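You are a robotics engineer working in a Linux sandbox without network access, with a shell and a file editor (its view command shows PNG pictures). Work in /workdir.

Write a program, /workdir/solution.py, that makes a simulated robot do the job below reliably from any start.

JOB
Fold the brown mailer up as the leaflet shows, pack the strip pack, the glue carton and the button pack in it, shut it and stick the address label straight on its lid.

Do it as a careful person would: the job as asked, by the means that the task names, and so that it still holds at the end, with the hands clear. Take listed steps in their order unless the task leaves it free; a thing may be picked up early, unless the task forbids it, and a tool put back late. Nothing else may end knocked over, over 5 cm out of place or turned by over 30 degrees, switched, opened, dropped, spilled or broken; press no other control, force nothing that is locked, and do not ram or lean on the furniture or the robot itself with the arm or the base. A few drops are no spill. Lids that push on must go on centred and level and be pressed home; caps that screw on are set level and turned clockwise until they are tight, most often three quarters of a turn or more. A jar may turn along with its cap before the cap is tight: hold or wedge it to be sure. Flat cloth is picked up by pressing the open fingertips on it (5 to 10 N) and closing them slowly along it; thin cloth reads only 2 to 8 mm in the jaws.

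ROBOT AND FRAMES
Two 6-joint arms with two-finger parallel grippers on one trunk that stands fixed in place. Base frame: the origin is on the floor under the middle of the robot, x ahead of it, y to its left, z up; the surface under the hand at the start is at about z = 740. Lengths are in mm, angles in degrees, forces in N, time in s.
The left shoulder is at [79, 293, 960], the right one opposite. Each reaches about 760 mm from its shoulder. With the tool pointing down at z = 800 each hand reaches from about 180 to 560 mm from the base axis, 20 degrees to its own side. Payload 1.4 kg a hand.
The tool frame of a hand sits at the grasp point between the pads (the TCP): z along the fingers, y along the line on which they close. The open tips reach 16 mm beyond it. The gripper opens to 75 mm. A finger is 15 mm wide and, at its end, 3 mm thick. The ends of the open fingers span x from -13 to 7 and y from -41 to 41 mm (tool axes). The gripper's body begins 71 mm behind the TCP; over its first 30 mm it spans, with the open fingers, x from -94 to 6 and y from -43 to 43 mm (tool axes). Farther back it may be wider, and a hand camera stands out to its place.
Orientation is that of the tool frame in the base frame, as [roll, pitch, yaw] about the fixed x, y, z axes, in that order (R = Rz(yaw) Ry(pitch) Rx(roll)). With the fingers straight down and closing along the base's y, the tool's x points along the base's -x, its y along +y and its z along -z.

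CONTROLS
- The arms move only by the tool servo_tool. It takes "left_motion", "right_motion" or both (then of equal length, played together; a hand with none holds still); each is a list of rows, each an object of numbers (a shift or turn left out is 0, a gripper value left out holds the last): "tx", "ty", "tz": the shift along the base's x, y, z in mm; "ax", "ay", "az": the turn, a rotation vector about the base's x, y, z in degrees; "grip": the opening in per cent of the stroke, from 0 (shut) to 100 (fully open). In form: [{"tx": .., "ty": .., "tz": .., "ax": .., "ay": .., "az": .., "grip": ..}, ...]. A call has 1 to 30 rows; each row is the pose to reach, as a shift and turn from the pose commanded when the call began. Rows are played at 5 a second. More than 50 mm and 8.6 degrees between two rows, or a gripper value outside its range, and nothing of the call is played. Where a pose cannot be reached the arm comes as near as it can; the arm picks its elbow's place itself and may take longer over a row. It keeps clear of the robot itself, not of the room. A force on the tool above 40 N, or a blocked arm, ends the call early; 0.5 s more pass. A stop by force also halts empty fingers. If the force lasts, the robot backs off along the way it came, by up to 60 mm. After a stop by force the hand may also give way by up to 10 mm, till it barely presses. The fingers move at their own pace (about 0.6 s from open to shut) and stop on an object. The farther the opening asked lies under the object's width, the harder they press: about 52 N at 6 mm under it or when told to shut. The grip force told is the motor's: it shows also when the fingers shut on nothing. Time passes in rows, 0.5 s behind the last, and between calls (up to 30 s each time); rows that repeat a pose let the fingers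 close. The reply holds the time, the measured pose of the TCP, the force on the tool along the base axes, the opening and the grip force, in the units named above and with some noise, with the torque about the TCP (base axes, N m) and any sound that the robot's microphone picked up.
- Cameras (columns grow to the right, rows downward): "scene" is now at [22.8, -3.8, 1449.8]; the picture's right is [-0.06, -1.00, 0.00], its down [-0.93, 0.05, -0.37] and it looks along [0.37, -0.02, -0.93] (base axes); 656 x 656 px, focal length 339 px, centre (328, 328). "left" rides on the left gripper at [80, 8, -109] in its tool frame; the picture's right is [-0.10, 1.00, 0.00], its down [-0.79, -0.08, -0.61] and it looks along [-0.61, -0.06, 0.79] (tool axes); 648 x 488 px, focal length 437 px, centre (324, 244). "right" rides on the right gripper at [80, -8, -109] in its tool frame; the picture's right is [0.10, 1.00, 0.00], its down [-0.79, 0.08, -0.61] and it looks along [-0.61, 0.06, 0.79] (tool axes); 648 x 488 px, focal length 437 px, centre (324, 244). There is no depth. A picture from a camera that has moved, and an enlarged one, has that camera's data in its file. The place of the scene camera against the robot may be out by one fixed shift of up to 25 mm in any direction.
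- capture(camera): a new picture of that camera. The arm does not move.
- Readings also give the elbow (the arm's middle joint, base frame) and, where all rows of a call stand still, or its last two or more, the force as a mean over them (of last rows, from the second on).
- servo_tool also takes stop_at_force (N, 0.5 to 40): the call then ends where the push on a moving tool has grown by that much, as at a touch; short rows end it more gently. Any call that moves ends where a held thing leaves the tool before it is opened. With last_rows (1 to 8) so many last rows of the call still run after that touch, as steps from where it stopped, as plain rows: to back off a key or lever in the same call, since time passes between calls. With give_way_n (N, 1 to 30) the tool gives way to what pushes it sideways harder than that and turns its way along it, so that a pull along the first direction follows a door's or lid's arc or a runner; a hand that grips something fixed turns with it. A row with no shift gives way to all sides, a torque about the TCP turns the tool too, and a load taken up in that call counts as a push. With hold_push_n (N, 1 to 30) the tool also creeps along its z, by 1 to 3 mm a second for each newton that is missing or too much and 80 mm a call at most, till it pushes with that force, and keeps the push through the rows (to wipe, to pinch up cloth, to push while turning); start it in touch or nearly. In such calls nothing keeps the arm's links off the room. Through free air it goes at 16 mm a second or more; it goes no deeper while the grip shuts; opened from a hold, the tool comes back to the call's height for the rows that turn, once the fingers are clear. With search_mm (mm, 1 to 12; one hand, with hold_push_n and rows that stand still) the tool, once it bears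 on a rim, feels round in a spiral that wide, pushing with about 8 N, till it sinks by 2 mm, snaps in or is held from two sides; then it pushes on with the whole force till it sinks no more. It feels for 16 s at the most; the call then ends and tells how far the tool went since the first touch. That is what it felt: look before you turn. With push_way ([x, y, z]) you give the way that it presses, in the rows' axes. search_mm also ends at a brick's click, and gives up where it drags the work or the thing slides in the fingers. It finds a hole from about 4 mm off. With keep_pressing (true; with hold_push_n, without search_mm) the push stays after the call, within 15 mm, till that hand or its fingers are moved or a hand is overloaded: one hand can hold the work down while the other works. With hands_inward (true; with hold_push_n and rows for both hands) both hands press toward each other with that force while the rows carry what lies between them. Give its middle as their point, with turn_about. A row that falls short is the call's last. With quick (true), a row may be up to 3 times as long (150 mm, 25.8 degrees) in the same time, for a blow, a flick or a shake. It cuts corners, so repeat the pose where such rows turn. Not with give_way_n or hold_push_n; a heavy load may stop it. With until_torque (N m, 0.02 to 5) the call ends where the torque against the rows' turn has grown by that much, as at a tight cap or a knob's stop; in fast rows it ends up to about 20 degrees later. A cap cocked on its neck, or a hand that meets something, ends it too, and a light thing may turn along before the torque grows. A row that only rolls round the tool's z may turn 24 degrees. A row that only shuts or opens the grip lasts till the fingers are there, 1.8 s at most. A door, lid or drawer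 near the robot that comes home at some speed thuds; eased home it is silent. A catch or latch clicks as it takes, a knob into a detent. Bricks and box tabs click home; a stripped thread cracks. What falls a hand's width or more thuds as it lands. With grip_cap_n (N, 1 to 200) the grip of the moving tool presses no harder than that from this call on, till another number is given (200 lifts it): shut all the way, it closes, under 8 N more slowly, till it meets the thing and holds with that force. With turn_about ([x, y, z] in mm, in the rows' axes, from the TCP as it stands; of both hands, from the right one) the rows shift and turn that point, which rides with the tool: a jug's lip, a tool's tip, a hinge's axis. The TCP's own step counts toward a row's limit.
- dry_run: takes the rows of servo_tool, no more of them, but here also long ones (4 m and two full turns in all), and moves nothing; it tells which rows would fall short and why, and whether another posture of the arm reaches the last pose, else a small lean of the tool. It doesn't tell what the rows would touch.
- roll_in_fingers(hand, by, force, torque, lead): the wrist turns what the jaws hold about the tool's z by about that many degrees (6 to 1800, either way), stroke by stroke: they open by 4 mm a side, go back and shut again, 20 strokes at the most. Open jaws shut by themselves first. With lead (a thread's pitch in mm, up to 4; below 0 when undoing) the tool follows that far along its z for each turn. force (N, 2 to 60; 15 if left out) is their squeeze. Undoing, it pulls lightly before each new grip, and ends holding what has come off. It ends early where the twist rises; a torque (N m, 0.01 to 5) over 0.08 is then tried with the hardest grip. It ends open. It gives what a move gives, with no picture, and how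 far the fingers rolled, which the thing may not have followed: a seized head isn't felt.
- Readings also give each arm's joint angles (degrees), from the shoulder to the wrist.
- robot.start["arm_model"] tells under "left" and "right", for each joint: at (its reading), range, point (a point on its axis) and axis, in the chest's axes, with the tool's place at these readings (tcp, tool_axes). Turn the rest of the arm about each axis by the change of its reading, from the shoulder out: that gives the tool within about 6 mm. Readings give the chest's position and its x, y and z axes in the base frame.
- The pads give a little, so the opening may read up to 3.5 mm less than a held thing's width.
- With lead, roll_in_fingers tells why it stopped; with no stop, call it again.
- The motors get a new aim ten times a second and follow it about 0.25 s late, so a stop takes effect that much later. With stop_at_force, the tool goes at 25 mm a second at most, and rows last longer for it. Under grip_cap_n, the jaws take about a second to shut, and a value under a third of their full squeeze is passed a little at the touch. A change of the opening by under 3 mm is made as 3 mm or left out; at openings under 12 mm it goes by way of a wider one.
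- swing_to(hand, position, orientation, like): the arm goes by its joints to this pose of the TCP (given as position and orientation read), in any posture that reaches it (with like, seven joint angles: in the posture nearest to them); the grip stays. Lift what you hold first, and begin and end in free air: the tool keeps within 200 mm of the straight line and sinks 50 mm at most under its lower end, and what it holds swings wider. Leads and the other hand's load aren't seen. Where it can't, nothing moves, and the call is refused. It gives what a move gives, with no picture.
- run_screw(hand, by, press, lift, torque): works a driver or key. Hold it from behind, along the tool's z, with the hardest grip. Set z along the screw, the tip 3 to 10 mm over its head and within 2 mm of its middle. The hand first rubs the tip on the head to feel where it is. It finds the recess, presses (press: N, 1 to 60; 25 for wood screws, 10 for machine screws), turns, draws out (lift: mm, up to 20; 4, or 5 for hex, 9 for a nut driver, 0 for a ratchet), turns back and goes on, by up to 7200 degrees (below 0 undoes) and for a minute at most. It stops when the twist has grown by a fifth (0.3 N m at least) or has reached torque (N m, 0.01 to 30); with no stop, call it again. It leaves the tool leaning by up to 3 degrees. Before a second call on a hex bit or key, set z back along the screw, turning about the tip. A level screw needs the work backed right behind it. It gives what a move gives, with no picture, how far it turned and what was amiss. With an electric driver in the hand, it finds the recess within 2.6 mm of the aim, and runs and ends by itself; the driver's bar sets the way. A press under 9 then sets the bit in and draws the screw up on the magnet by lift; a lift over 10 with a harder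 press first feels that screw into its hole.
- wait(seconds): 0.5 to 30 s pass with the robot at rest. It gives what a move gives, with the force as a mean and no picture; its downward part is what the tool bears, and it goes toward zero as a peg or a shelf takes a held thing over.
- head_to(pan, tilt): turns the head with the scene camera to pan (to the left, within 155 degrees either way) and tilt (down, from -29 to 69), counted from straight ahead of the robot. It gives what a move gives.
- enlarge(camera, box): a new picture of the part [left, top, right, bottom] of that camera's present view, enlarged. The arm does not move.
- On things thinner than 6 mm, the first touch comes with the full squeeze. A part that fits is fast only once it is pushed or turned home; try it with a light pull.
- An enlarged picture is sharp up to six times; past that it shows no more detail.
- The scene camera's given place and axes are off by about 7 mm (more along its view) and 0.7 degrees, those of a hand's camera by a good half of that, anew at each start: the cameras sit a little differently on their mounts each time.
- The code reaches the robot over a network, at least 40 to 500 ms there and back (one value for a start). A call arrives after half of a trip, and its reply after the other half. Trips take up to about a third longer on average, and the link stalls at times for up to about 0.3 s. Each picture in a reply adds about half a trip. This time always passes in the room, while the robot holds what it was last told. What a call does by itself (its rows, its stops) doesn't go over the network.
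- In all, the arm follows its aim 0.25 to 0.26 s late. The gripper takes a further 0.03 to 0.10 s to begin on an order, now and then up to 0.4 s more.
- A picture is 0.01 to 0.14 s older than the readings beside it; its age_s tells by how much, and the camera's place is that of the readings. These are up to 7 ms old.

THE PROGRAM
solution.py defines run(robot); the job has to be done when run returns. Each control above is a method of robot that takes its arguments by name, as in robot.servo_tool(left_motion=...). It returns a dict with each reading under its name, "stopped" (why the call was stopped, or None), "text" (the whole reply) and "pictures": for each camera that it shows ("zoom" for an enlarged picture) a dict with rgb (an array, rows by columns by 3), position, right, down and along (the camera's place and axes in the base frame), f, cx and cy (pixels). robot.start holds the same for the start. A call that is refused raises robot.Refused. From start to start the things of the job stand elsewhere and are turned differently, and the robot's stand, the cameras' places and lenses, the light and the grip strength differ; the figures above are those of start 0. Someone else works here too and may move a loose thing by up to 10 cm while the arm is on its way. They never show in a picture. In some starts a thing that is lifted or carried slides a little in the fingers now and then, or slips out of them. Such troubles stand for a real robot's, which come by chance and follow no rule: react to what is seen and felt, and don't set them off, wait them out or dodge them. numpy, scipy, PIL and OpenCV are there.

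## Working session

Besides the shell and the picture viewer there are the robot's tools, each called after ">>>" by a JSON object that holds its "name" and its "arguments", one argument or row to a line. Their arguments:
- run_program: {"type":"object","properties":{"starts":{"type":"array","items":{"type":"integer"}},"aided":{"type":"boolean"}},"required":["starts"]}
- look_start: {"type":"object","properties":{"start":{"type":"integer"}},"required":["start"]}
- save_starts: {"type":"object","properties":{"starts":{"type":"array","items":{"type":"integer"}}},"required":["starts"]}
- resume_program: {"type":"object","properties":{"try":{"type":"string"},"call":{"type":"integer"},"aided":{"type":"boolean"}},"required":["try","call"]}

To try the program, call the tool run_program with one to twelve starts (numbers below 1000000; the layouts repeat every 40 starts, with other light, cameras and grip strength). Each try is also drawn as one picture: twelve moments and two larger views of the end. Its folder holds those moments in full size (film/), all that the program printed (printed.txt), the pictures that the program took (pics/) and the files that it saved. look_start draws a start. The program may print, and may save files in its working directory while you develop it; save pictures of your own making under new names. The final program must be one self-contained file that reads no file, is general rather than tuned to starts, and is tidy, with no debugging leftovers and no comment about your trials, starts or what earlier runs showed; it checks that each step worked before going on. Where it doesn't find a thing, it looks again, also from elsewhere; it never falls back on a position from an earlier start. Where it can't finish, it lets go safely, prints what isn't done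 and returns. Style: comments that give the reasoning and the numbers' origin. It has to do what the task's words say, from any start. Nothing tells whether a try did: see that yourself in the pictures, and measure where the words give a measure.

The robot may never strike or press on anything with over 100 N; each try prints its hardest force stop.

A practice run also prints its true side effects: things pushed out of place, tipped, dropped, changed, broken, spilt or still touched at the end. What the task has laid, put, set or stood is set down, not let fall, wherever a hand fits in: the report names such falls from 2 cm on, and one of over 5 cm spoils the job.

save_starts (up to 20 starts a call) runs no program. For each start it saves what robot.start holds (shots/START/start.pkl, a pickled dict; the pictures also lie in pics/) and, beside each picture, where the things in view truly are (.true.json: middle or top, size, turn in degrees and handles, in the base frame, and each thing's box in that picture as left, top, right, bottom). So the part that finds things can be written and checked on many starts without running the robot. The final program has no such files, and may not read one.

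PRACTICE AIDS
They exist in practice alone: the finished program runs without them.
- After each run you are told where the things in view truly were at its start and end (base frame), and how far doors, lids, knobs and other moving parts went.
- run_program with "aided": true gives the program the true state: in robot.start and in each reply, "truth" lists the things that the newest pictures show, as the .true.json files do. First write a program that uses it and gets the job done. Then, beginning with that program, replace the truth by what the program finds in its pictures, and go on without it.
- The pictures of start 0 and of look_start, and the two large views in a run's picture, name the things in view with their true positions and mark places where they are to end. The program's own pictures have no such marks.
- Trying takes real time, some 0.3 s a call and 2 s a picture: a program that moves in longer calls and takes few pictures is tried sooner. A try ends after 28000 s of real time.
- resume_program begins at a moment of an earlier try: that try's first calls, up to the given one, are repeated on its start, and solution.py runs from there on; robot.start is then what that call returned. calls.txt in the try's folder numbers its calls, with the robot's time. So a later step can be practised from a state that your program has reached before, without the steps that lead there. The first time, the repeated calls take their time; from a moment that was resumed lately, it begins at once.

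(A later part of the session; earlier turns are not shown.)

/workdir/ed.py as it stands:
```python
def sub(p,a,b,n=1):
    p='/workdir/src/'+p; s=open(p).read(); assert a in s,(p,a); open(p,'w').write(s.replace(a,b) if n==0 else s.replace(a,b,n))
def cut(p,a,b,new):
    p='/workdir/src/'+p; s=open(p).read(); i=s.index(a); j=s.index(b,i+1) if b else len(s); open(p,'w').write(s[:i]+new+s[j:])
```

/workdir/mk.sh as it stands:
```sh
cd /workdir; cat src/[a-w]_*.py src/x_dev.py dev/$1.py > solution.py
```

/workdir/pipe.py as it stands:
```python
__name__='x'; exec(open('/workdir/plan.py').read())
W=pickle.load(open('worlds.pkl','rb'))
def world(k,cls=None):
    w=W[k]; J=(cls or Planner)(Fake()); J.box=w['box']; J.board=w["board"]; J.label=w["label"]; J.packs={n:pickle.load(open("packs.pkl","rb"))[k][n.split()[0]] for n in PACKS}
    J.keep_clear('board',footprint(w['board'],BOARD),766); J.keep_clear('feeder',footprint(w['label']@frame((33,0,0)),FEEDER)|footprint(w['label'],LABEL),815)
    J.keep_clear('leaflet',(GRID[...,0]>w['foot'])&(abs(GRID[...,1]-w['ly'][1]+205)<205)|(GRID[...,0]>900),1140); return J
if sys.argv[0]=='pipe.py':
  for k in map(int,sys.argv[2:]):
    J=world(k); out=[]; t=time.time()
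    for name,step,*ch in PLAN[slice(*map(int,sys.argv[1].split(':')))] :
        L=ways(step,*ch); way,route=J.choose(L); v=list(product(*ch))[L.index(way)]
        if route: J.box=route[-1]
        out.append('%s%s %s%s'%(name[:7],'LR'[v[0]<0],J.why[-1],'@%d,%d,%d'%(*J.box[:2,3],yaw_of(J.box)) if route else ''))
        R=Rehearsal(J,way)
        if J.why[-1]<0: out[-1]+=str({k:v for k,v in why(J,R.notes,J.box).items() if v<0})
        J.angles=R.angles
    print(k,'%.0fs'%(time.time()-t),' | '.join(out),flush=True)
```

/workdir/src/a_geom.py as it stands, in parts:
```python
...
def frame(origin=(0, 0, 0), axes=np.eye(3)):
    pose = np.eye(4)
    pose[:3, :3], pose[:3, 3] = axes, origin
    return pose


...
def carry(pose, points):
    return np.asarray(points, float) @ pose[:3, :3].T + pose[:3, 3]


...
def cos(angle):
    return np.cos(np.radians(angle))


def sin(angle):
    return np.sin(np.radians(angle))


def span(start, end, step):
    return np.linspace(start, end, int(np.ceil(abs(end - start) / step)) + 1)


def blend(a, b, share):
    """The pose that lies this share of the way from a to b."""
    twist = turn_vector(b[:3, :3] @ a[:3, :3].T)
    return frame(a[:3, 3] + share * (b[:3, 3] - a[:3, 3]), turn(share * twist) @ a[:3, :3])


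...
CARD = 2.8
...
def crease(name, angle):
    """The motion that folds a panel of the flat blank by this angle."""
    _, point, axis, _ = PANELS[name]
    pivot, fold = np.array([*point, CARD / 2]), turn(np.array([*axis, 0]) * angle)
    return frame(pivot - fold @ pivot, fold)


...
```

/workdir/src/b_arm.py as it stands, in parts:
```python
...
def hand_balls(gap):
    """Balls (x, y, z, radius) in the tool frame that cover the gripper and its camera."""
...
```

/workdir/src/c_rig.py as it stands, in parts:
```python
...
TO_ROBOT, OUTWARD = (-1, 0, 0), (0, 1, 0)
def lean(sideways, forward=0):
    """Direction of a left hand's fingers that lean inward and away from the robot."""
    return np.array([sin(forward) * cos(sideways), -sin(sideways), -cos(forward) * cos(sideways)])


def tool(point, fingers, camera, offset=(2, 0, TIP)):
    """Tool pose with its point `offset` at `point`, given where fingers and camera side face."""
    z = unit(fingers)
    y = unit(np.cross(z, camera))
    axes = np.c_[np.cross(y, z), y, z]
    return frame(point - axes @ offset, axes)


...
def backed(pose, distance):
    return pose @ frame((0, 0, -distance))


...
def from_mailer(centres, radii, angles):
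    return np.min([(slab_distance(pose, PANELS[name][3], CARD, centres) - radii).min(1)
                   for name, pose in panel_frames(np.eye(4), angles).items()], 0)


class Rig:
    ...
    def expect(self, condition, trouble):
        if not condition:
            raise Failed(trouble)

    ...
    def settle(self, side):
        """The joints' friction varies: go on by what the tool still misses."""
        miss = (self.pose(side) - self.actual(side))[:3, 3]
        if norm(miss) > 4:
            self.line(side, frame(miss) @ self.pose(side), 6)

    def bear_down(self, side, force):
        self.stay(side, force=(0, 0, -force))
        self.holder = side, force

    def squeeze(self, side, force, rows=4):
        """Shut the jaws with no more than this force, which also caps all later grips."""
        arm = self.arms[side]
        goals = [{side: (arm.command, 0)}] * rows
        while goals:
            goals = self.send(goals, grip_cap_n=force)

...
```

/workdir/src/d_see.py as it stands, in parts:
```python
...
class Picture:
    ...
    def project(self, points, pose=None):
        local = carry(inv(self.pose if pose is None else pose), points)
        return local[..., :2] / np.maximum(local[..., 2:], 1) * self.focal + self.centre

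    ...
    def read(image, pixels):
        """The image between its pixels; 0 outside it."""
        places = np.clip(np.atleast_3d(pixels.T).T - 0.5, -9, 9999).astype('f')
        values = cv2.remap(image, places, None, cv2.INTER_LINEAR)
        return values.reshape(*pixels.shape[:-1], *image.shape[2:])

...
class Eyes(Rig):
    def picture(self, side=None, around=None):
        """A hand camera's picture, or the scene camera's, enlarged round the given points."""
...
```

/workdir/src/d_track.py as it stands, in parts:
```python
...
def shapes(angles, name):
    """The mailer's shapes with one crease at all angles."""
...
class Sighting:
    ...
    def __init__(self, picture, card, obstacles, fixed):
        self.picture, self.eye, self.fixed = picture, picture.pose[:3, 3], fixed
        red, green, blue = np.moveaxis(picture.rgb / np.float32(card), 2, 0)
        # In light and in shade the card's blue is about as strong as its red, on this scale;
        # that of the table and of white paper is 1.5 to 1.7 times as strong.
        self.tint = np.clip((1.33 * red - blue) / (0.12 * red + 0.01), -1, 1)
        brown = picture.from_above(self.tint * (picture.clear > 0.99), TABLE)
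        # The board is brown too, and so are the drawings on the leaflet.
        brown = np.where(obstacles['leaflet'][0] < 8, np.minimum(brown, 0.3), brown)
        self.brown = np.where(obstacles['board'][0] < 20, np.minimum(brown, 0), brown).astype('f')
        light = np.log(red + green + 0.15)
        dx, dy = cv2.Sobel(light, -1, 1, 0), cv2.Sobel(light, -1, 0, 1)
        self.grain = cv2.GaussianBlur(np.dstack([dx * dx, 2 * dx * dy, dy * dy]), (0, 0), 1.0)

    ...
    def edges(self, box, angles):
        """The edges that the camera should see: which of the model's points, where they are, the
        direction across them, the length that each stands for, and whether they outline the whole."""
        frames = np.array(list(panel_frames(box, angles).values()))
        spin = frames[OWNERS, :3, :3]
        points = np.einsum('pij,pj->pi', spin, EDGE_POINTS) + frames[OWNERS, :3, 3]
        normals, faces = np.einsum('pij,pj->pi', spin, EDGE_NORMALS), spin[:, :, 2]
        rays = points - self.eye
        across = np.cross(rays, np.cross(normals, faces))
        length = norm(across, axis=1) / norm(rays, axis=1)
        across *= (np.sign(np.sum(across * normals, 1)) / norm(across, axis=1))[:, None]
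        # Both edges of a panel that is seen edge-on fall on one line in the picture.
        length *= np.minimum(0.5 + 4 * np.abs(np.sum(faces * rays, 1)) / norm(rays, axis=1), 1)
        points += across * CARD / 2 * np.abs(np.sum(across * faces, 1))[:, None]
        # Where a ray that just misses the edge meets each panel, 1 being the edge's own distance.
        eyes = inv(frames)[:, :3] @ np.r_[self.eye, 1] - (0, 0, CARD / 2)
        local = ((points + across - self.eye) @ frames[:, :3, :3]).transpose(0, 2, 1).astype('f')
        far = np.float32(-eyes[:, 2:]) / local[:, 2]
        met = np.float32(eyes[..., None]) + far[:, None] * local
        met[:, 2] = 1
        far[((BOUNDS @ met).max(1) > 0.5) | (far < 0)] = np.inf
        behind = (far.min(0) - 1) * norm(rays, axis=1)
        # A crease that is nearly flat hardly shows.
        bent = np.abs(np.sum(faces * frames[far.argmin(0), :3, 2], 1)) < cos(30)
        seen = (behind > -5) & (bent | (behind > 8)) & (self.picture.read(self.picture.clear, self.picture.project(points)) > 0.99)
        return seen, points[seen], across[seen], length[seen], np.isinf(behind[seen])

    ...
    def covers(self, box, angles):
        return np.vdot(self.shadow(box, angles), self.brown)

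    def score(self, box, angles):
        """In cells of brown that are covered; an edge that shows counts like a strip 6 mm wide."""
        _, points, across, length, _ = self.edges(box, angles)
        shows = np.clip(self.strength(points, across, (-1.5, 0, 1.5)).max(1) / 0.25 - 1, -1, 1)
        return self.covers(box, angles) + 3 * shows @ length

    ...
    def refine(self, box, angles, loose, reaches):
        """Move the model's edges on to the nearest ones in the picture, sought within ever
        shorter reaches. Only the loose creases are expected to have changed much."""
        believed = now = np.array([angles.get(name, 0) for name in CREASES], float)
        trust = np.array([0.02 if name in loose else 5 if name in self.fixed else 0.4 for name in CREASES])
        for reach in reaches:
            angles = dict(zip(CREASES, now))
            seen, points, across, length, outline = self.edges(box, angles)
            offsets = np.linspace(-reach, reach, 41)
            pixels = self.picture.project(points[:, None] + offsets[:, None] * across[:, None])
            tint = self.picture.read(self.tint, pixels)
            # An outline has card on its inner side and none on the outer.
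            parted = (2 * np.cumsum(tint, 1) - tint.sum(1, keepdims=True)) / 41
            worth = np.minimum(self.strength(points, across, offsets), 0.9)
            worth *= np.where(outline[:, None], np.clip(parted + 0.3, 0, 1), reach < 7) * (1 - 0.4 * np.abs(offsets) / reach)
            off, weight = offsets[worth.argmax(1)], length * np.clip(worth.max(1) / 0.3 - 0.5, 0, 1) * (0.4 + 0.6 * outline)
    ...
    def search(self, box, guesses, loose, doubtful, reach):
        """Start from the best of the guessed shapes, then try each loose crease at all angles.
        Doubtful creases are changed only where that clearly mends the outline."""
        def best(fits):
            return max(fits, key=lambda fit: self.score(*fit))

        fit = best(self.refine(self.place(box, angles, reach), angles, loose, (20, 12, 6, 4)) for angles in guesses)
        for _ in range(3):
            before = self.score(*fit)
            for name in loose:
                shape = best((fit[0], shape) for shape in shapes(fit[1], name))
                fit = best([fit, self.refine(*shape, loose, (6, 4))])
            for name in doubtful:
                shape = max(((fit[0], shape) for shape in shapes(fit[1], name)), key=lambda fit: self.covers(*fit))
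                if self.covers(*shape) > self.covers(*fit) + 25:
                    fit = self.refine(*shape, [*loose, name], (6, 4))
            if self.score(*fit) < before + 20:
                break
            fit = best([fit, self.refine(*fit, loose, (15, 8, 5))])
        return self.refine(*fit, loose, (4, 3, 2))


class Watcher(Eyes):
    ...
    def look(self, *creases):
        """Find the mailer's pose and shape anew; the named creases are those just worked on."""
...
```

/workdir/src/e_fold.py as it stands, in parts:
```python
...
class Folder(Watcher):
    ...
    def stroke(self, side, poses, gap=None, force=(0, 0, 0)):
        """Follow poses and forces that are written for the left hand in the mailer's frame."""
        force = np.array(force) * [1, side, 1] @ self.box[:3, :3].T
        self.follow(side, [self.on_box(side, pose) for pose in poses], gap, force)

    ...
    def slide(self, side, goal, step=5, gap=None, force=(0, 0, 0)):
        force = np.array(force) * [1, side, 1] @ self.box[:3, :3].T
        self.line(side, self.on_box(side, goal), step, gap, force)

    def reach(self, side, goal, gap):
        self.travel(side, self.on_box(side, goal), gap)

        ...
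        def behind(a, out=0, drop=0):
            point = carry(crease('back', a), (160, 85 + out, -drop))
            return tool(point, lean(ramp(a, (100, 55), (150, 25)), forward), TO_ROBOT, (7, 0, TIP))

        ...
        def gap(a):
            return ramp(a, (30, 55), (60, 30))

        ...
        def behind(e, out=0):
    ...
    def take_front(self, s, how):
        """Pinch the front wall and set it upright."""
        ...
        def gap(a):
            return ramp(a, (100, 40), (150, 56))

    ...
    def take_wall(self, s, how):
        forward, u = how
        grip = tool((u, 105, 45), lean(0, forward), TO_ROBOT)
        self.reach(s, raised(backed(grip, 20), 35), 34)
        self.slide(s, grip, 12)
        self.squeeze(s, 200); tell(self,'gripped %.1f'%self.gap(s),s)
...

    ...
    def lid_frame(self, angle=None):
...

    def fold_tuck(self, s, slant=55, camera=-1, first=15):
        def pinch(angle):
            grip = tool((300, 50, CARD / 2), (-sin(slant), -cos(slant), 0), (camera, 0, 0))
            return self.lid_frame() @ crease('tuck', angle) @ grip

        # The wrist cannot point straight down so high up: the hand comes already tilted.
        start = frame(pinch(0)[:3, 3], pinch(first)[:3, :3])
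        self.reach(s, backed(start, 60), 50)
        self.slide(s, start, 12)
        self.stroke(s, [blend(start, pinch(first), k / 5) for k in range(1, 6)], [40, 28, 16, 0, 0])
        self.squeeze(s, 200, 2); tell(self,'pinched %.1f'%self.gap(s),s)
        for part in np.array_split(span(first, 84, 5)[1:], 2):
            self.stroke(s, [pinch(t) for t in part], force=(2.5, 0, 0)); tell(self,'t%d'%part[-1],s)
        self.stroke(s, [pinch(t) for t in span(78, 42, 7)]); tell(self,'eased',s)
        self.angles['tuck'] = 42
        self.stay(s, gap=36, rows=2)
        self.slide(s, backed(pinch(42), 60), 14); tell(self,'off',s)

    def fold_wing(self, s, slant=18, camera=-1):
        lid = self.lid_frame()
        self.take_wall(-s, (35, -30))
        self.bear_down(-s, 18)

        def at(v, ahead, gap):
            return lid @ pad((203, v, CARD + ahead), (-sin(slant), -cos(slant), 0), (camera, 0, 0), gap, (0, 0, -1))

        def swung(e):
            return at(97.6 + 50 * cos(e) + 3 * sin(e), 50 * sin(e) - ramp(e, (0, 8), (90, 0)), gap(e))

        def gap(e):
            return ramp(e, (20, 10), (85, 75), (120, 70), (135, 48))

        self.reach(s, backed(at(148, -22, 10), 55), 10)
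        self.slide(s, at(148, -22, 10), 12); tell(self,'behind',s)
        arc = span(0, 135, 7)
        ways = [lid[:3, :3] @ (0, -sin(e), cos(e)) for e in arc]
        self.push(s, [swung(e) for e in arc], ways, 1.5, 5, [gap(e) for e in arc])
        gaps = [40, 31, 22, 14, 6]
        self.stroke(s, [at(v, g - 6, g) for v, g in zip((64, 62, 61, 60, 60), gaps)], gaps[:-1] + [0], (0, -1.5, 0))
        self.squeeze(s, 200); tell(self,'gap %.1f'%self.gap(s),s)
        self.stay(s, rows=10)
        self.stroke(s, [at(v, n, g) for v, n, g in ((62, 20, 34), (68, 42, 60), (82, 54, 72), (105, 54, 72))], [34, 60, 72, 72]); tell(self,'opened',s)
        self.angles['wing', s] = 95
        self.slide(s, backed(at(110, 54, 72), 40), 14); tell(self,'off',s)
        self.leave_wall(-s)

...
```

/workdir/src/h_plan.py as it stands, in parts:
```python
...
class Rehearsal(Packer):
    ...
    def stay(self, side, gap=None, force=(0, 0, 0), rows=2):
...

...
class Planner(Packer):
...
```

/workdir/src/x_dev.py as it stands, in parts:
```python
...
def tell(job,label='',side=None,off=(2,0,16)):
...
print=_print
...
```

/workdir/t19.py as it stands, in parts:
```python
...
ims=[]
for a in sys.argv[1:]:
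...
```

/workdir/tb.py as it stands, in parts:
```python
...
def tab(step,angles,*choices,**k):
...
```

View /workdir/v/m.png

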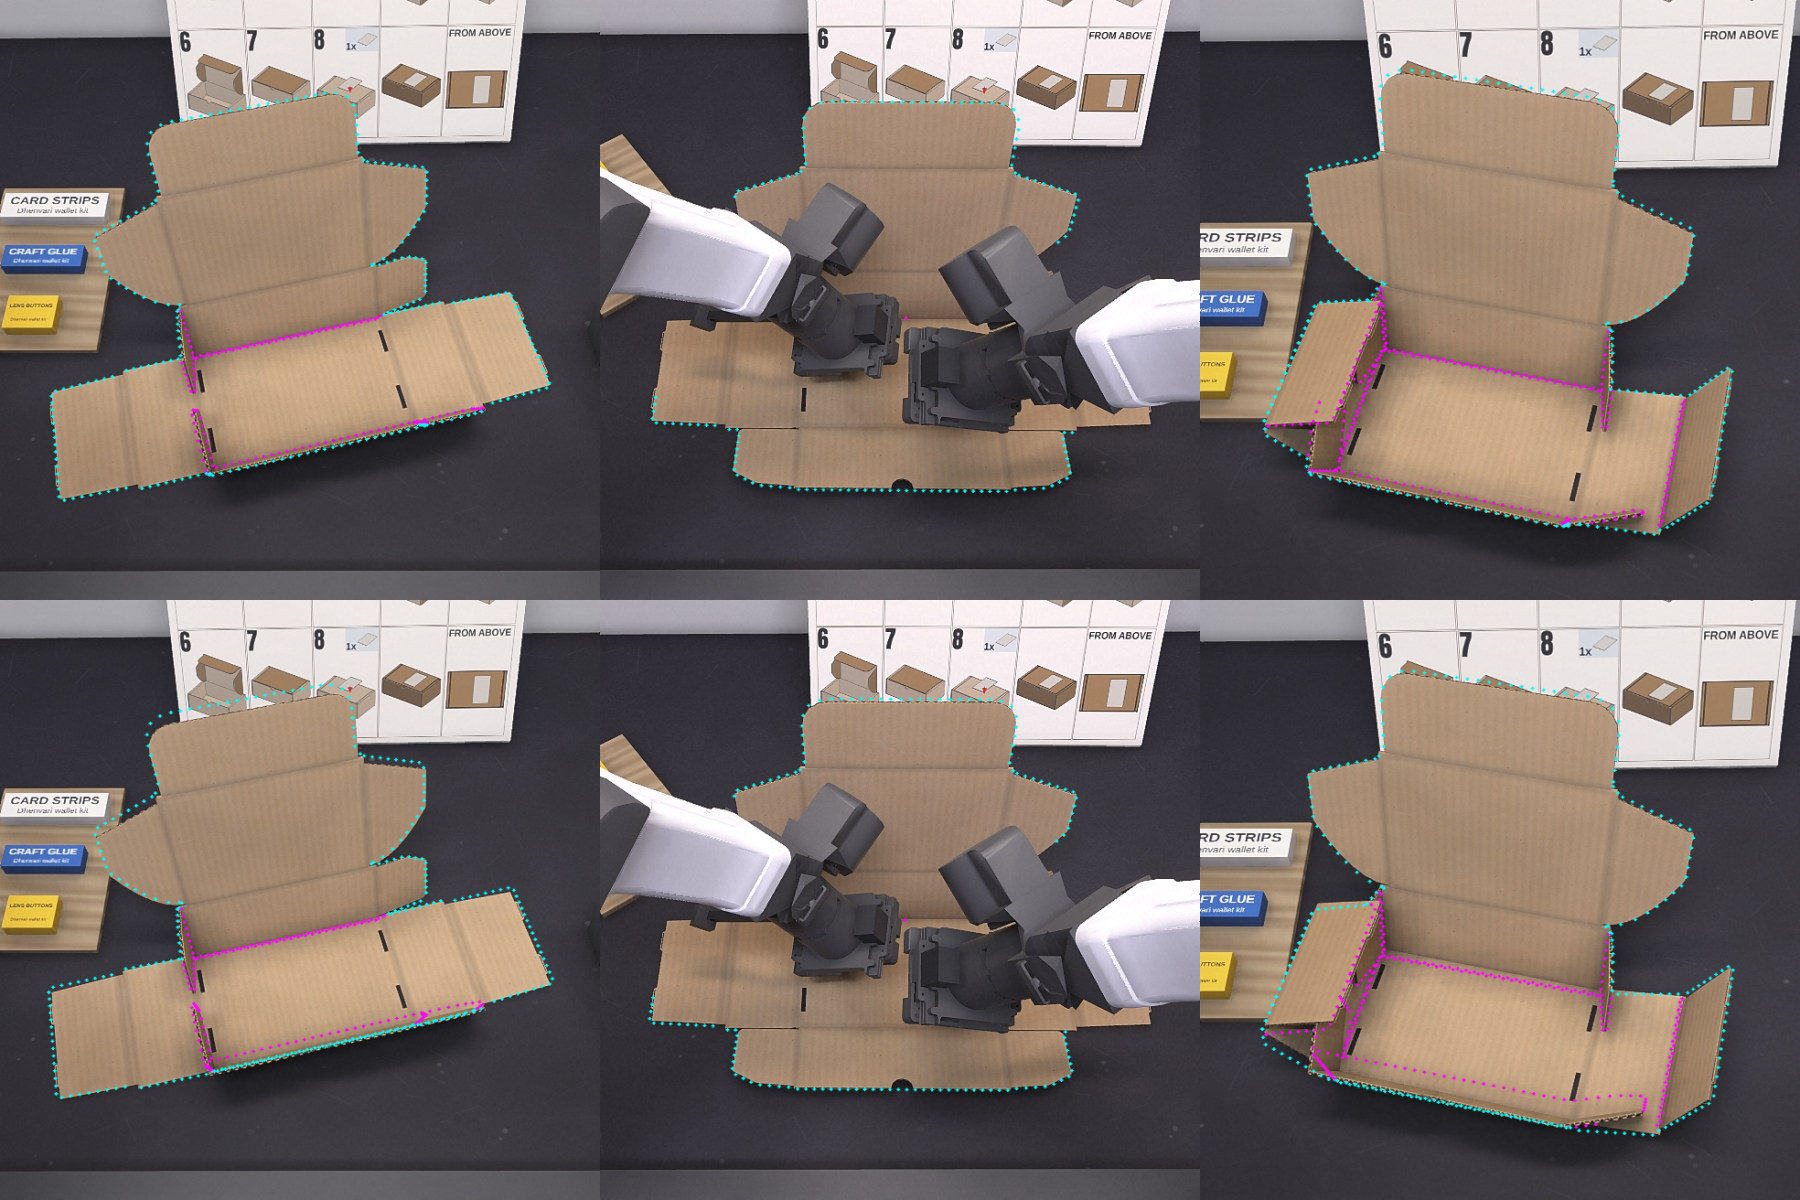

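```bash
cd /workdir; python3 - <<'E'
exec(open('/workdir/ed.py').read())
cut('d_track.py',"            for name in doubtful:","            if self.score(*fit) < before","""            for _ in doubtful[:2]:
                name, shape = max(((name, shape) for name in doubtful for shape in shapes(fit[1], name)[::2]),
                                  key=lambda pair: self.covers(fit[0], pair[1]))
                if self.covers(fit[0], shape) > self.covers(*fit) + 25:
                    fit = self.refine(fit[0], shape, [*loose, name], (12, 6, 4))
""")
E
sh mk.sh g4; python3 t18.py m 077_start36 078_start36; cat tl.py; grep -n "" runs/080_start36/tell.txt | sed -n '/Folding (.wing., 1/,$p' | cut -c1-170 | cut -d: -f2- | head -120; cat runs/061_start36/printed.txt | cut -c1-200 | tail -22
```

```text
077_start36 13 t 1.0 max 2.5 mis med 0.000
078_start36 3 ['Rout', 'Rtop', 'Rinn'] [12. 12.]  -0.6  -0.5  0.3 back 79>70
078_start36 7 ['Rout', 'Rtop', 'Rinn'] [0.]  -0.4  -0.2  0.0 Rfe 26>90
078_start36 13 t 1.4 max 3.9 mis med 0.000
import sys,glob
# tl.py RUN_startS [t0 t1]: summary lines, or all lines between two times
import re
L=open(glob.glob('/workdir/runs/%s/tell.txt'%sys.argv[1])[0]).read().split('\n')
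if len(sys.argv)==2: print('\n'.join(l[:150] for l in L if not re.match(r'\d|   spots|   leg|  !!',l)))
else:
    t=0
    for l in L:
        m=re.match(r'[ =!]*(\d+)',l); t=int(m[1]) if m else t
        if int(sys.argv[2])<=t<=int(sys.argv[3]): print(l[:140])
== 1928.1 Folding ('wing', 1) (1,) (-101, 27)
1938 gripped 8.9 [-0.5 -0.5  1. ] box[449.7 -14.8   6.    0. ]
1945 behind [-3.3 -0.6 -9.5] F18
1947 load 1.4 [-1.5  1.8 -7.3] F19 Lwin=10
1949 load 2.5 [ 3.8  6.  -7.2] F21 box[448.3 -14.8   6.7   1. ] Lwin=23
1950 load 2.7 [-1.8  1.8 -7.3] F20 box[447.2 -14.4   7.2   1. ] Lwin=63
1952 load 2.7 [ 1.  -0.  -1.5] F19 Lwin=90 lid=2
1953 load 2.5 [-1.  -1.   0.9] F21 Lwin=114 lid=-2
1954 load 2.0 [5.6 2.5 3.4] F20 Lwin=137 lid=-3
1958 gap 6.8 [-6.9  0.6 -0.7] F19 Lwin=172 lid=-0
1963 opened [ 4.7 -0.2 -5.1] F19 Lwin=102
1964 off [ -3.1  -0.4 -12.3] F21
   1977 [448.4 -21.7   6.3] Lwin=101 
1990 gripped 8.9 [ 0.  -1.9  1.2] box[447.9 -16.6   7.1   0. ]
   shift (-1, (35, -15)) 61
   2002 [459.9  34.3  -1.6]  
   leg [458.4  38.3  -1.7] [459.9  34.3  -1.6]
== 2002.2 Folding ('wing', -1) (-1,) (-127, 30)
2011 gripped 8.9 [-1.8 -0.9 -1.9] box[458.8  39.2  -1.    0. ] Linn=94 Lwin=89
2019 behind [-3.1 -0.7 -8.8] F24
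2020 load 1.8 [ 1.2 -2.4 -7.5] F24 Rwin=14
2022 load 2.5 [-0.1 -6.2 -6.3] F23 box[456.2  37.9  -2.6   1. ] Rwin=37
2024 load 2.4 [-1.5  0.  -4.2] F22 Rwin=72
2025 load 2.1 [-2.   1.3 -3.3] F22 Rwin=95
2026 load 2.3 [-0.1 -0.6 -0.1] F23 Rwin=116 lid=-3
2028 load 2.1 [ 4.9 -3.6  0.6] F22 Rwin=140
2031 gap 7.3 [-5.4 -3.3 -0.2] F23 Rwin=172
2036 opened [ 2.2 -4.  -3.6] F24 box[457.4  38.1  -2.4   0. ] Rwin=101
2038 off [ 2.6 -1.8  1.2] F23
   2050 [457.8  31.4  -3.2] Lwin=89 Rwin=100 
== 2050.2 Folding tuck (-1,) (35,)
2061 pinched 2.2 [-0.9 -3.9 -9.7] box[468.7  37.7  -2.4   1. ] tuck=6 lid=4
2063 t49 [ 0.3 -8.8 -8.2] box[480.8  34.1  -2.6   0. ] tuck=32 lid=11 back=91
2065 t84 [ 4.4 -6.4 -4.8] box[492.7  35.   -1.9   0. ] tuck=63 lid=16
2068 eased [ 2.1 -5.2 -1.6] box[485.7  39.2  -2.    5. ] tuck=29 lid=5
2071 off [ 3.2 -1.2  2.9] box[481.7  38.1  -2.5   0. ]
   2077 [482.9  31.7  -3.1] lid=4 tuck=29 
2090 gripped 8.9 [ 6.9 -2.9  5.7] box[506.7  32.   -4.4   0. ] Lwin=80 lid=12
   shift (1, (35, -15)) 30
   2104 [510.3 -68.7  -1.8]  
   leg [482.9 -73.3  -3.1] [510.3 -68.7  -1.8]
2114 gripped 8.9 [ 4.1 -3.6 10. ] box[528.  -67.8  -3.1   1. ] Lwin=82 lid=8
   shift (1, (35, -15)) 34
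   2128 [496.6 -82.2   1.7] Lwin=83 
   leg [472.9 -88.3  -3.1] [496.6 -82.2   1.7]
== 2127.7 Folding tuck (1,) (0, 30)
2139 pinched 0.0 [  0.3   5.4 -19.5] box[496.7 -75.3   2.3   0. ] Lwin=83
2141 t49 [11.  10.6  8.9] tuck=39 lid=9
2143 t84 [ 5.3  5.9 20.8] box[501.  -81.1   2.7   0. ] tuck=77
2146 eased [ 6.1 -3.5 13.1] box[500.2 -88.6   3.2   0. ] tuck=39 lid=5
2149 off [ 1.9 -2.   1.9] box[497.  -85.4   5.9   0. ]
   2156 [496.8 -92.    5.3] tuck=38 
2169 gripped 8.9 [ 3.  -3.9  7.9] box[515.8 -89.8   3.7   1. ] Lwin=77 lid=11
   shift (1, (35, -15)) 29
   2183 [ 508.6 -101.3    5.9]  
   leg [ 486.8 -107.     5.3] [ 508.6 -101.3    5.9]
2194 gripped 8.9 [ 2.7 -6.1  8.5] box[ 527.3 -101.     4.4    1. ] lid=9
   shift (1, (35, -15)) 32
   2207 [ 513.5 -101.     8.1]  
   leg [ 486.8 -107.     5.3] [ 513.5 -101.     8.1]
2218 gripped 8.9 [ 4.9 -4.  10.9] box[530.  -98.1   6.9   1. ] Lwin=76
   shift (1, (35, -15)) 37
   2231 [ 508.5 -103.     8.1]  
   leg [ 486.8 -107.     5.3] [ 508.5 -103.     8.1]
2242 gripped 8.9 [ 3.4 -4.5  6.1] box[531.  -99.9   6.9   1. ]
   shift (1, (35, -15)) 37
   2256 [ 511.5 -102.     8.1]  
   leg [ 486.8 -107.     5.3] [ 511.5 -102.     8.1]
2266 gripped 8.9 [ 4.4 -3.9  9.9] lid=7
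   shift (1, (35, -15)) 37
   2280 [ 508.5 -102.     9.1]  
   leg [ 486.8 -107.     5.3] [ 508.5 -102.     9.1]
2292 gripped 8.9 [ 3.3 -5.1 10.2] box[525.  -99.4   7.4   0. ]
   shift (1, (35, -15)) 38
   2305 [ 510.1 -101.8    7.7]  
   leg [ 486.8 -107.     5.3] [ 510.1 -101.8    7.7]
2316 gripped 8.9 [ 3.  -4.8  8. ] box[529.  -99.7   6.4   0. ]
   shift (1, (35, -15)) 38
   2329 [ 509.4 -102.1    8.7]  
   leg [ 486.8 -107.     5.3] [ 509.4 -102.1    8.7]
2340 gripped 8.9 [ 4.2 -5.4  8.8]
   shift (1, (35, -15)) 39
   2353 [ 510.6 -101.8    7.5]  
   leg [ 486.8 -107.     5.3] [ 510.6 -101.8    7.5]
== 2352.7 Folding lid (-1,) (-4, 21)
Folding lid: the right arm cannot reach its work
    2352.7  [[0, 1, 1, -1, 1, 1], [0, -1, 1, 0, 1, 0], [-1, 1, 4], [0, 0, -1]] []
   2356 [ 510.6 -101.8    7.5] lid=3 
2369 gripped 8.9 [ 4.8 -4.5 10.3]
   shift (1, (35, -15)) 37
   2383 [ 482.2 -108.6   10.8]  
   leg [ 460.6 -116.8    7.5] [ 482.2 -108.6   10.8]
== 2383.4 Folding lid (-1,) (-22, 23)
2396 lid 9 65 [-1.   0.2 -2.3] box[ 482.9 -101.9   11.2    0. ] tuck=55 lid=15 Rwin=98 Lwin=81 Rtop=88 Rinn=92
2398 lid 13 88 [-2.6 -2.6  1.2] tuck=73 lid=20
2400 lid 17 114 [-4.5 -2.8  8.7] tuck=99 lid=23
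2403 lid 22 114 [-0.6 -1.5  0.9] box[ 484.  -101.7   11.7    0. ] tuck=114 Lwin=84
  !! 2404.6 stopped in row 4 (right hand): the held thing left the tool; the comma
2406 lid 42 114 [-10.9  -3.8  -8.6] box[ 487.  -101.6   12.7    0. ] tuck=102 lid=53 Lwin=88
2408 lid 65 114 [-14.9  -4.5 -16.4] box[ 489.9 -101.2   12.8    0. ] tuck=78 lid=79
2410 opened [ 2.3 -2.5 -4.1] box[490.9 -99.8  13.4   0. ] tuck=63 lid=72
2413 down [-0.1 -1.5  4. ] box[ 488.6 -102.    12.4    0. ] tuck=53 front=91 lid=87
2414 pressed [-0.8 -0.9  2.6] tuck=50
2416 pressed [-1.4 -0.1  1.3] tuck=46
2419 off [ 4.2 -0.5 -0. ] tuck=50 lid=64
   2425 [ 486.4 -112.1   12. ] Lwin=89 lid=65 tuck=50 
FAILED Failed('Folding lid did not work') [1962, 1839, 1808, 1805, 410]
769 lid 9 65 [-1.  -1.3 -3.8] box[397.   80.7  -8.1   0. ] tuck=65 lid=10 Lwin=100 Rwin=100 Ltop=80 back=91 Rtop=81 Linn=100 Lout=90
771 lid 13 88 [ 2.4  0.5 -3.4] tuck=89 lid=16 front=90
773 lid 17 114 [-3.6  1.  -3.3] tuck=113 lid=24
775 lid 22 114 [ 4.9 -0.5 -3.5] box[406.3  78.9 -10.4   0. ] lid=28 Lfe=90
777 lid 42 114 [-0.3  2.8 -1.6] box[399.7  80.4 -10.8   1. ] lid=46
779 lid 65 114 [-6.1  5.9 -9.3] tuck=101 lid=75
781 opened [-0.9 -1.2 -6.3] box[397.6  80.8 -10.4   0. ]
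783 down [-5.1  1.3 -3. ] box[396.8  83.6 -10.1   0. ] tuck=89 lid=91
785 pressed [-4.8  1.7 -3.3]
786 pressed [-5.5  1.8 -3.8]
789 off [ 0.8  0.5 -0.4]
793 shut 
91.5 88.1
814 waited 
91.5 88.1
```

```bash
cd /workdir; cat tb.py t10.py; cat runs/080_start36/calls.txt | awk 'NR%12==0' | cut -c1-80 | tail -32 | head -18
```

```text
exec(open('/workdir/pipe.py').read())
def tab(step,angles,*choices,**k):
    J=Planner(Fake()); J.angles=angles
    for v in product(*choices):
        print(v); table(J,Rehearsal(J,lambda r:step(r,*v)).notes,**dict(dict(xs=range(320,481,40)),**k))
__name__='x'; import sys; exec(open('/workdir/tb.py').read())
K=dict(xs=range(340,501,40))
Planner.locked=(-1,)
tab(Folder.fold_side,A(front=75,back=88,ears=80,rolled=(-1,)),[1],[(52,36),(52,42),(56,30)],[8],**K)
576 1543.0 s servo_tool
588 1564.8 s servo_tool
600 1589.9 s servo_tool
612 1628.5 s servo_tool
624 1660.0 s servo_tool
636 1691.0 s servo_tool
648 1727.1 s servo_tool
660 1760.7 s servo_tool
672 1792.5 s servo_tool
684 1833.3 s servo_tool
696 1863.0 s servo_tool
708 1898.2 s servo_tool
720 1919.7 s servo_tool
732 1945.3 s servo_tool
744 1965.8 s servo_tool
756 1996.3 s servo_tool
768 2023.7 s servo_tool
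780 2046.3 s servo_tool
```

```bash
cd /workdir; python3 - <<'E'
exec(open('/workdir/ed.py').read())
sub('d_track.py',"""        direction across them, the length that each stands for, and whether they outline the whole.\"\"\"""","""        direction across them, the length that each stands for, whether they outline the whole, and
        how far their panel's visible face looks upward.\"\"\"""")
sub('d_track.py',"        return seen, points[seen], across[seen], length[seen], np.isinf(behind[seen])","""        upward = -faces[:, 2] * np.sign(np.sum(faces * rays, 1))
        return seen, points[seen], across[seen], length[seen], np.isinf(behind[seen]), upward[seen]""")
sub('d_track.py',"length, outline = self.edges","length, outline, _ = self.edges")
sub('d_track.py',"""        _, points, across, length, _ = self.edges(box, angles)
""","""        _, points, across, length, _, upward = self.edges(box, angles)
""")
sub('d_track.py',"""        return self.covers(box, angles) + 3 * shows @ length""","""        # The light comes from above: a face that looks up is not dark, nor one that looks down bright.
        red = self.picture.read(self.red, self.picture.project(points - 5 * across))
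        shows -= (upward > 0.5) & (red < 0.5) | (upward < -0.2) & (red > 0.7)
        return self.covers(box, angles) + 3 * shows @ length""")
sub('d_track.py',"        light = np.log(red + green + 0.15)","        self.red, light = red.copy(), np.log(red + green + 0.15)")
cut('e_fold.py',"    def fold_tuck(","    def fold_wing",'''    def fold_tuck(self, s, slant=55, camera=-1, first=15, last=100):
        def pinch(angle):
            grip = tool((303, 52, CARD / 2), (-sin(slant), -cos(slant), 0), (camera, 0, 0))
            return self.lid_frame() @ crease('tuck', angle) @ grip

        # The wrist cannot point straight down so high up: the hand comes already tilted.
        now = self.angles.get('tuck', 0)
        first = max(first, now)
        start = frame(pinch(now)[:3, 3], pinch(first)[:3, :3])
        self.reach(s, backed(start, 60), 50)
        self.settle(s)
        self.slide(s, start, 12)
        self.stroke(s, [blend(start, pinch(first), k / 5) for k in range(1, 6)], [40, 28, 16, 0, 0])
        self.squeeze(s, 200, 2); tell(self,'pinched %.1f'%self.gap(s),s)
        self.expect(self.gap(s) > 1, 'the tuck flap is not between the fingers')
        for part in np.array_split(span(first, last, 5)[1:], 2):
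            self.stroke(s, [pinch(t) for t in part], force=(1.2, 0, 0)); tell(self,'t%d'%part[-1],s)
        self.stroke(s, [pinch(t) for t in span(last, 50, 7)[1:]]); tell(self,'eased',s)
        self.angles['tuck'] = 48
        self.stay(s, gap=36, rows=2)
        self.slide(s, backed(pinch(50), 60), 14); tell(self,'off',s)

''')
sub('e_fold.py',"    def fold_wing(self, s, slant=18, camera=-1):","    def fold_wing(self, s, slant=18, camera=-1, held=(48, -38)):")
sub('e_fold.py',"self.take_wall(-s, (35, -30))","self.take_wall(-s, held)")
E
sh mk.sh g4; python3 t18.py m 080_start36 078_start36 073_start36; cat > t21.py <<'E'
__name__='x'; import sys; exec(open('/workdir/tb.py').read())
K=dict(xs=range(340,501,40))
Planner.locked=(1,-1)
tab(Folder.fold_tuck,A(**BOX,wings=(1,-1)),[1],[25,40,55],[-1,1],[15],[105],**K)
tab(Folder.fold_wing,A(**BOX,wings=(-1,)),[1],[18,30],[-1],[(48,-38)],**K)
for how in [(35,-30),(42,-38),(48,-38),(48,-45)]:
    g=tool((how[1],105,45),lean(0,how[0]),TO_ROBOT); b=hand_balls(34); pr=from_mailer(carry(g,b[:,:3])[None][:,b[:,3]>8],b[b[:,3]>8,3],A(**BOX,wings=(1,-1))); print(how,pr)
E
python3 t21.py
```

```text
080_start36 9 ['tuck'] [0.]  -0.6  -0.3  0.1 tuck 29>47
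080_start36 10 [] [28. 27. 27.]  -0.5  -0.1 -0.1 
080_start36 23 ['lid'] [5.] -10.0   1.5  0.1 tuck 50>79
080_start36 24 t 0.7 max 3.6 mis med 0.000
078_start36 3 ['Rout', 'Rtop', 'Rinn'] [12. 12.]  -0.6  -0.4  0.3 back 79>70
078_start36 7 ['Rout', 'Rtop', 'Rinn'] [0.]  -0.4  -0.4 -0.0 Rfe 26>90
078_start36 13 t 1.6 max 4.8 mis med 0.000
073_start36 24 LOST
073_start36 25 ['Lout', 'Ltop', 'Linn'] [53. 21.]  19.1  37.1 -1.2 front 80>64 lid 1>122 Lout 51>84 Ltop 78>147 Rout -1>41
073_start36 26 ['Lout', 'Ltop', 'Linn'] [0.]   2.0   2.0  0.2 Lout 51>40 Ltop 78>89
073_start36 27 ['Lout', 'Ltop', 'Linn'] [23.  0.]   2.0   1.9  0.2 Lout 51>41 Ltop 78>92
073_start36 28 t 1.2 max 6.4 mis med 0.000
(1, 25, -1, 15, 105)
500          |         |         |      03 |       26|       15|       15
460          |         |         |       04|        3|        2|        3
420          |         |        2|        1|        0|        0|        0
380          |        .|        .|         |         |         |         
(1, 25, 1, 15, 105)
500          |         |         |   13.   |   .     |         |         
460          |         |         |    .    |         |         |         
380          |      23 |      .  |         |         |         |         
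(1, 40, -1, 15, 105)
500          |         |         |         |       0 |       13|       14
460          |         |         |         |        2|        2|        3
420          |         |         |        .|        .|        .|        0
(1, 40, 1, 15, 105)
460          |         |      0  |         |         |         |         
(1, 55, -1, 15, 105)
(1, 55, 1, 15, 105)
(1, 18, -1, (48, -38))
500          |         |         |       64|    77999|  7789999|077999999
460          |         |         |     2322|   177666|  5789999| 57899999
420          |         |        .|     ....|   1210..|  0754433| .7799999
380          |         |         |         |    ...  |   10....|  4543222
340          |         |         |         |         |         |   0.....
(1, 30, -1, (48, -38))
500          |         |         |         |   199999| 09999999|699999999
460          |         |         |     3322|   687666| 29999999|699999999
420          |         |         |    0....|  03210..| 38754433|299999999
380          |         |         |         |  00...  | .210....| 56543222
340          |         |         |         |         |         | 010.....
(35, -30) [1.3]
(42, -38) [-2.3]
(48, -38) [-6.5]
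(48, -45) [-4.6]
```

```bash
cd /workdir; python3 - <<'E'
exec(open('/workdir/ed.py').read())
sub('e_fold.py',"camera=-1, held=(48, -38)):","camera=-1, held=(55, 42)):")
sub('e_fold.py',"self.take_wall(-s, held)","self.take_front(-s, held)")
sub('e_fold.py',"first=15, last=100):","first=15, last=100, held=(55, 42)):")
sub('e_fold.py',"""        # The wrist cannot point straight down so high up""","""        self.take_front(-s, held)
        self.bear_down(-s, 16)
        # The wrist cannot point straight down so high up""")
E
sh mk.sh g4; cat > t21.py <<'E'
__name__='x'; import sys; exec(open('/workdir/tb.py').read())
K=dict(xs=range(340,501,40))
Planner.locked=(1,-1)
tab(Folder.fold_tuck,A(**BOX,wings=(1,-1)),[1],[25,40,55],[-1],[15],[84,92],**K)
tab(Folder.fold_wing,A(**BOX,wings=(-1,)),[1],[24],[-1],[(55,42),(45,15)],**K)
E
python3 t21.py
```

```text
(1, 25, -1, 15, 84)
500          |         |         |   35555 | 3555554 |5545561  |  232    
460          |         |     44  |   665556| 5445554 |4212351  |0.013    
420          |         |    57655|  1555555| 3212453 |1. .132  |    0.   
380          |     .00.|    56655|  .223554|    .143 |     12  |     0   
340          |         |    0..02|    .0352|     .23 |     .2  |     0   
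(1, 25, -1, 15, 92)
500          |         |         |   34555 | 0012454 |    021  |    .    
460          |         |     44  |   012556|     034 |     .1  |         
420          |         |    02455|     .255|      03 |      0  |         
380          |     .00.|      145|       24|       1 |         |         
340          |         |       02|       .2|       . |         |         
(1, 40, -1, 15, 84)
500          |         |         |   03.   | 4555551 |5555561  |  442    
460          |         |         |  266553 |14455554 |3234561  |11344    
420          |         |   16761 | .4455555|22224553 |0012452  | .035.   
380          |     00  |  .446655| 12235554|  .02453 |   0252  |   140   
340          |         |  000..02|   .13452|    0353 |    143  |   042   
(1, 40, -1, 15, 92)
500          |         |         |   02.   |   .1451 |    131  |    1    
460          |         |         |    .143 |     144 |     11  |         
420          |         |     021 |      155|      13 |      2  |     .   
380          |      0  |      035|       24|      .3 |      0  |         
340          |         |       02|       02|       1 |         |         
(1, 55, -1, 15, 84)
500          |         |         |         | 1455    |555556   |  442    
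460          |         |         |  134    |2565555  |4455561  |45554    
420          |         |   120   | 245655  |12455553 |0245552  |03555.   
380          |    .    |  24566  | .135555 |  045553 |  15552  |  3560   
340          |         |   00..0 |   033452|   15553 |   3553  |  0552   
(1, 55, -1, 15, 92)
500          |         |         |         |   02    |   036   |   12    
460          |         |         |    .    |    .25  |    041  |    2    
420          |         |     0   |     .3  |     043 |     12  |    ..   
380          |         |      0  |      15 |      23 |     .2  |     0   
340          |         |       0 |      .32|      03 |      2  |     0   
(1, 24, -1, (55, 42))
500          |         |         |         |   .5554 |  55561  |  442    
460          |         |         |     3556|   45554 | .55561  |25554    
420          |         |         |    05555|   55553 |  55552  | 5555.   
380          |         |      455|    45554|   45553 |  25552  | .5560   
340          |         |     ...1|    22352|   25553 |   5553  |  3552   
(1, 24, -1, (45, 15))
500          |         |         |         |   .88765|  8877543|  366541 
460          |         |         |     3887|   488775| .8877653| 4776542 
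420          |         |         |    08887|   688875|  6887654| 5877543 
380          |         |      478|    47887|   488876|  2887754| .877653 
340          |         |     2322|    45444|   255555|   655554|  375554 
```

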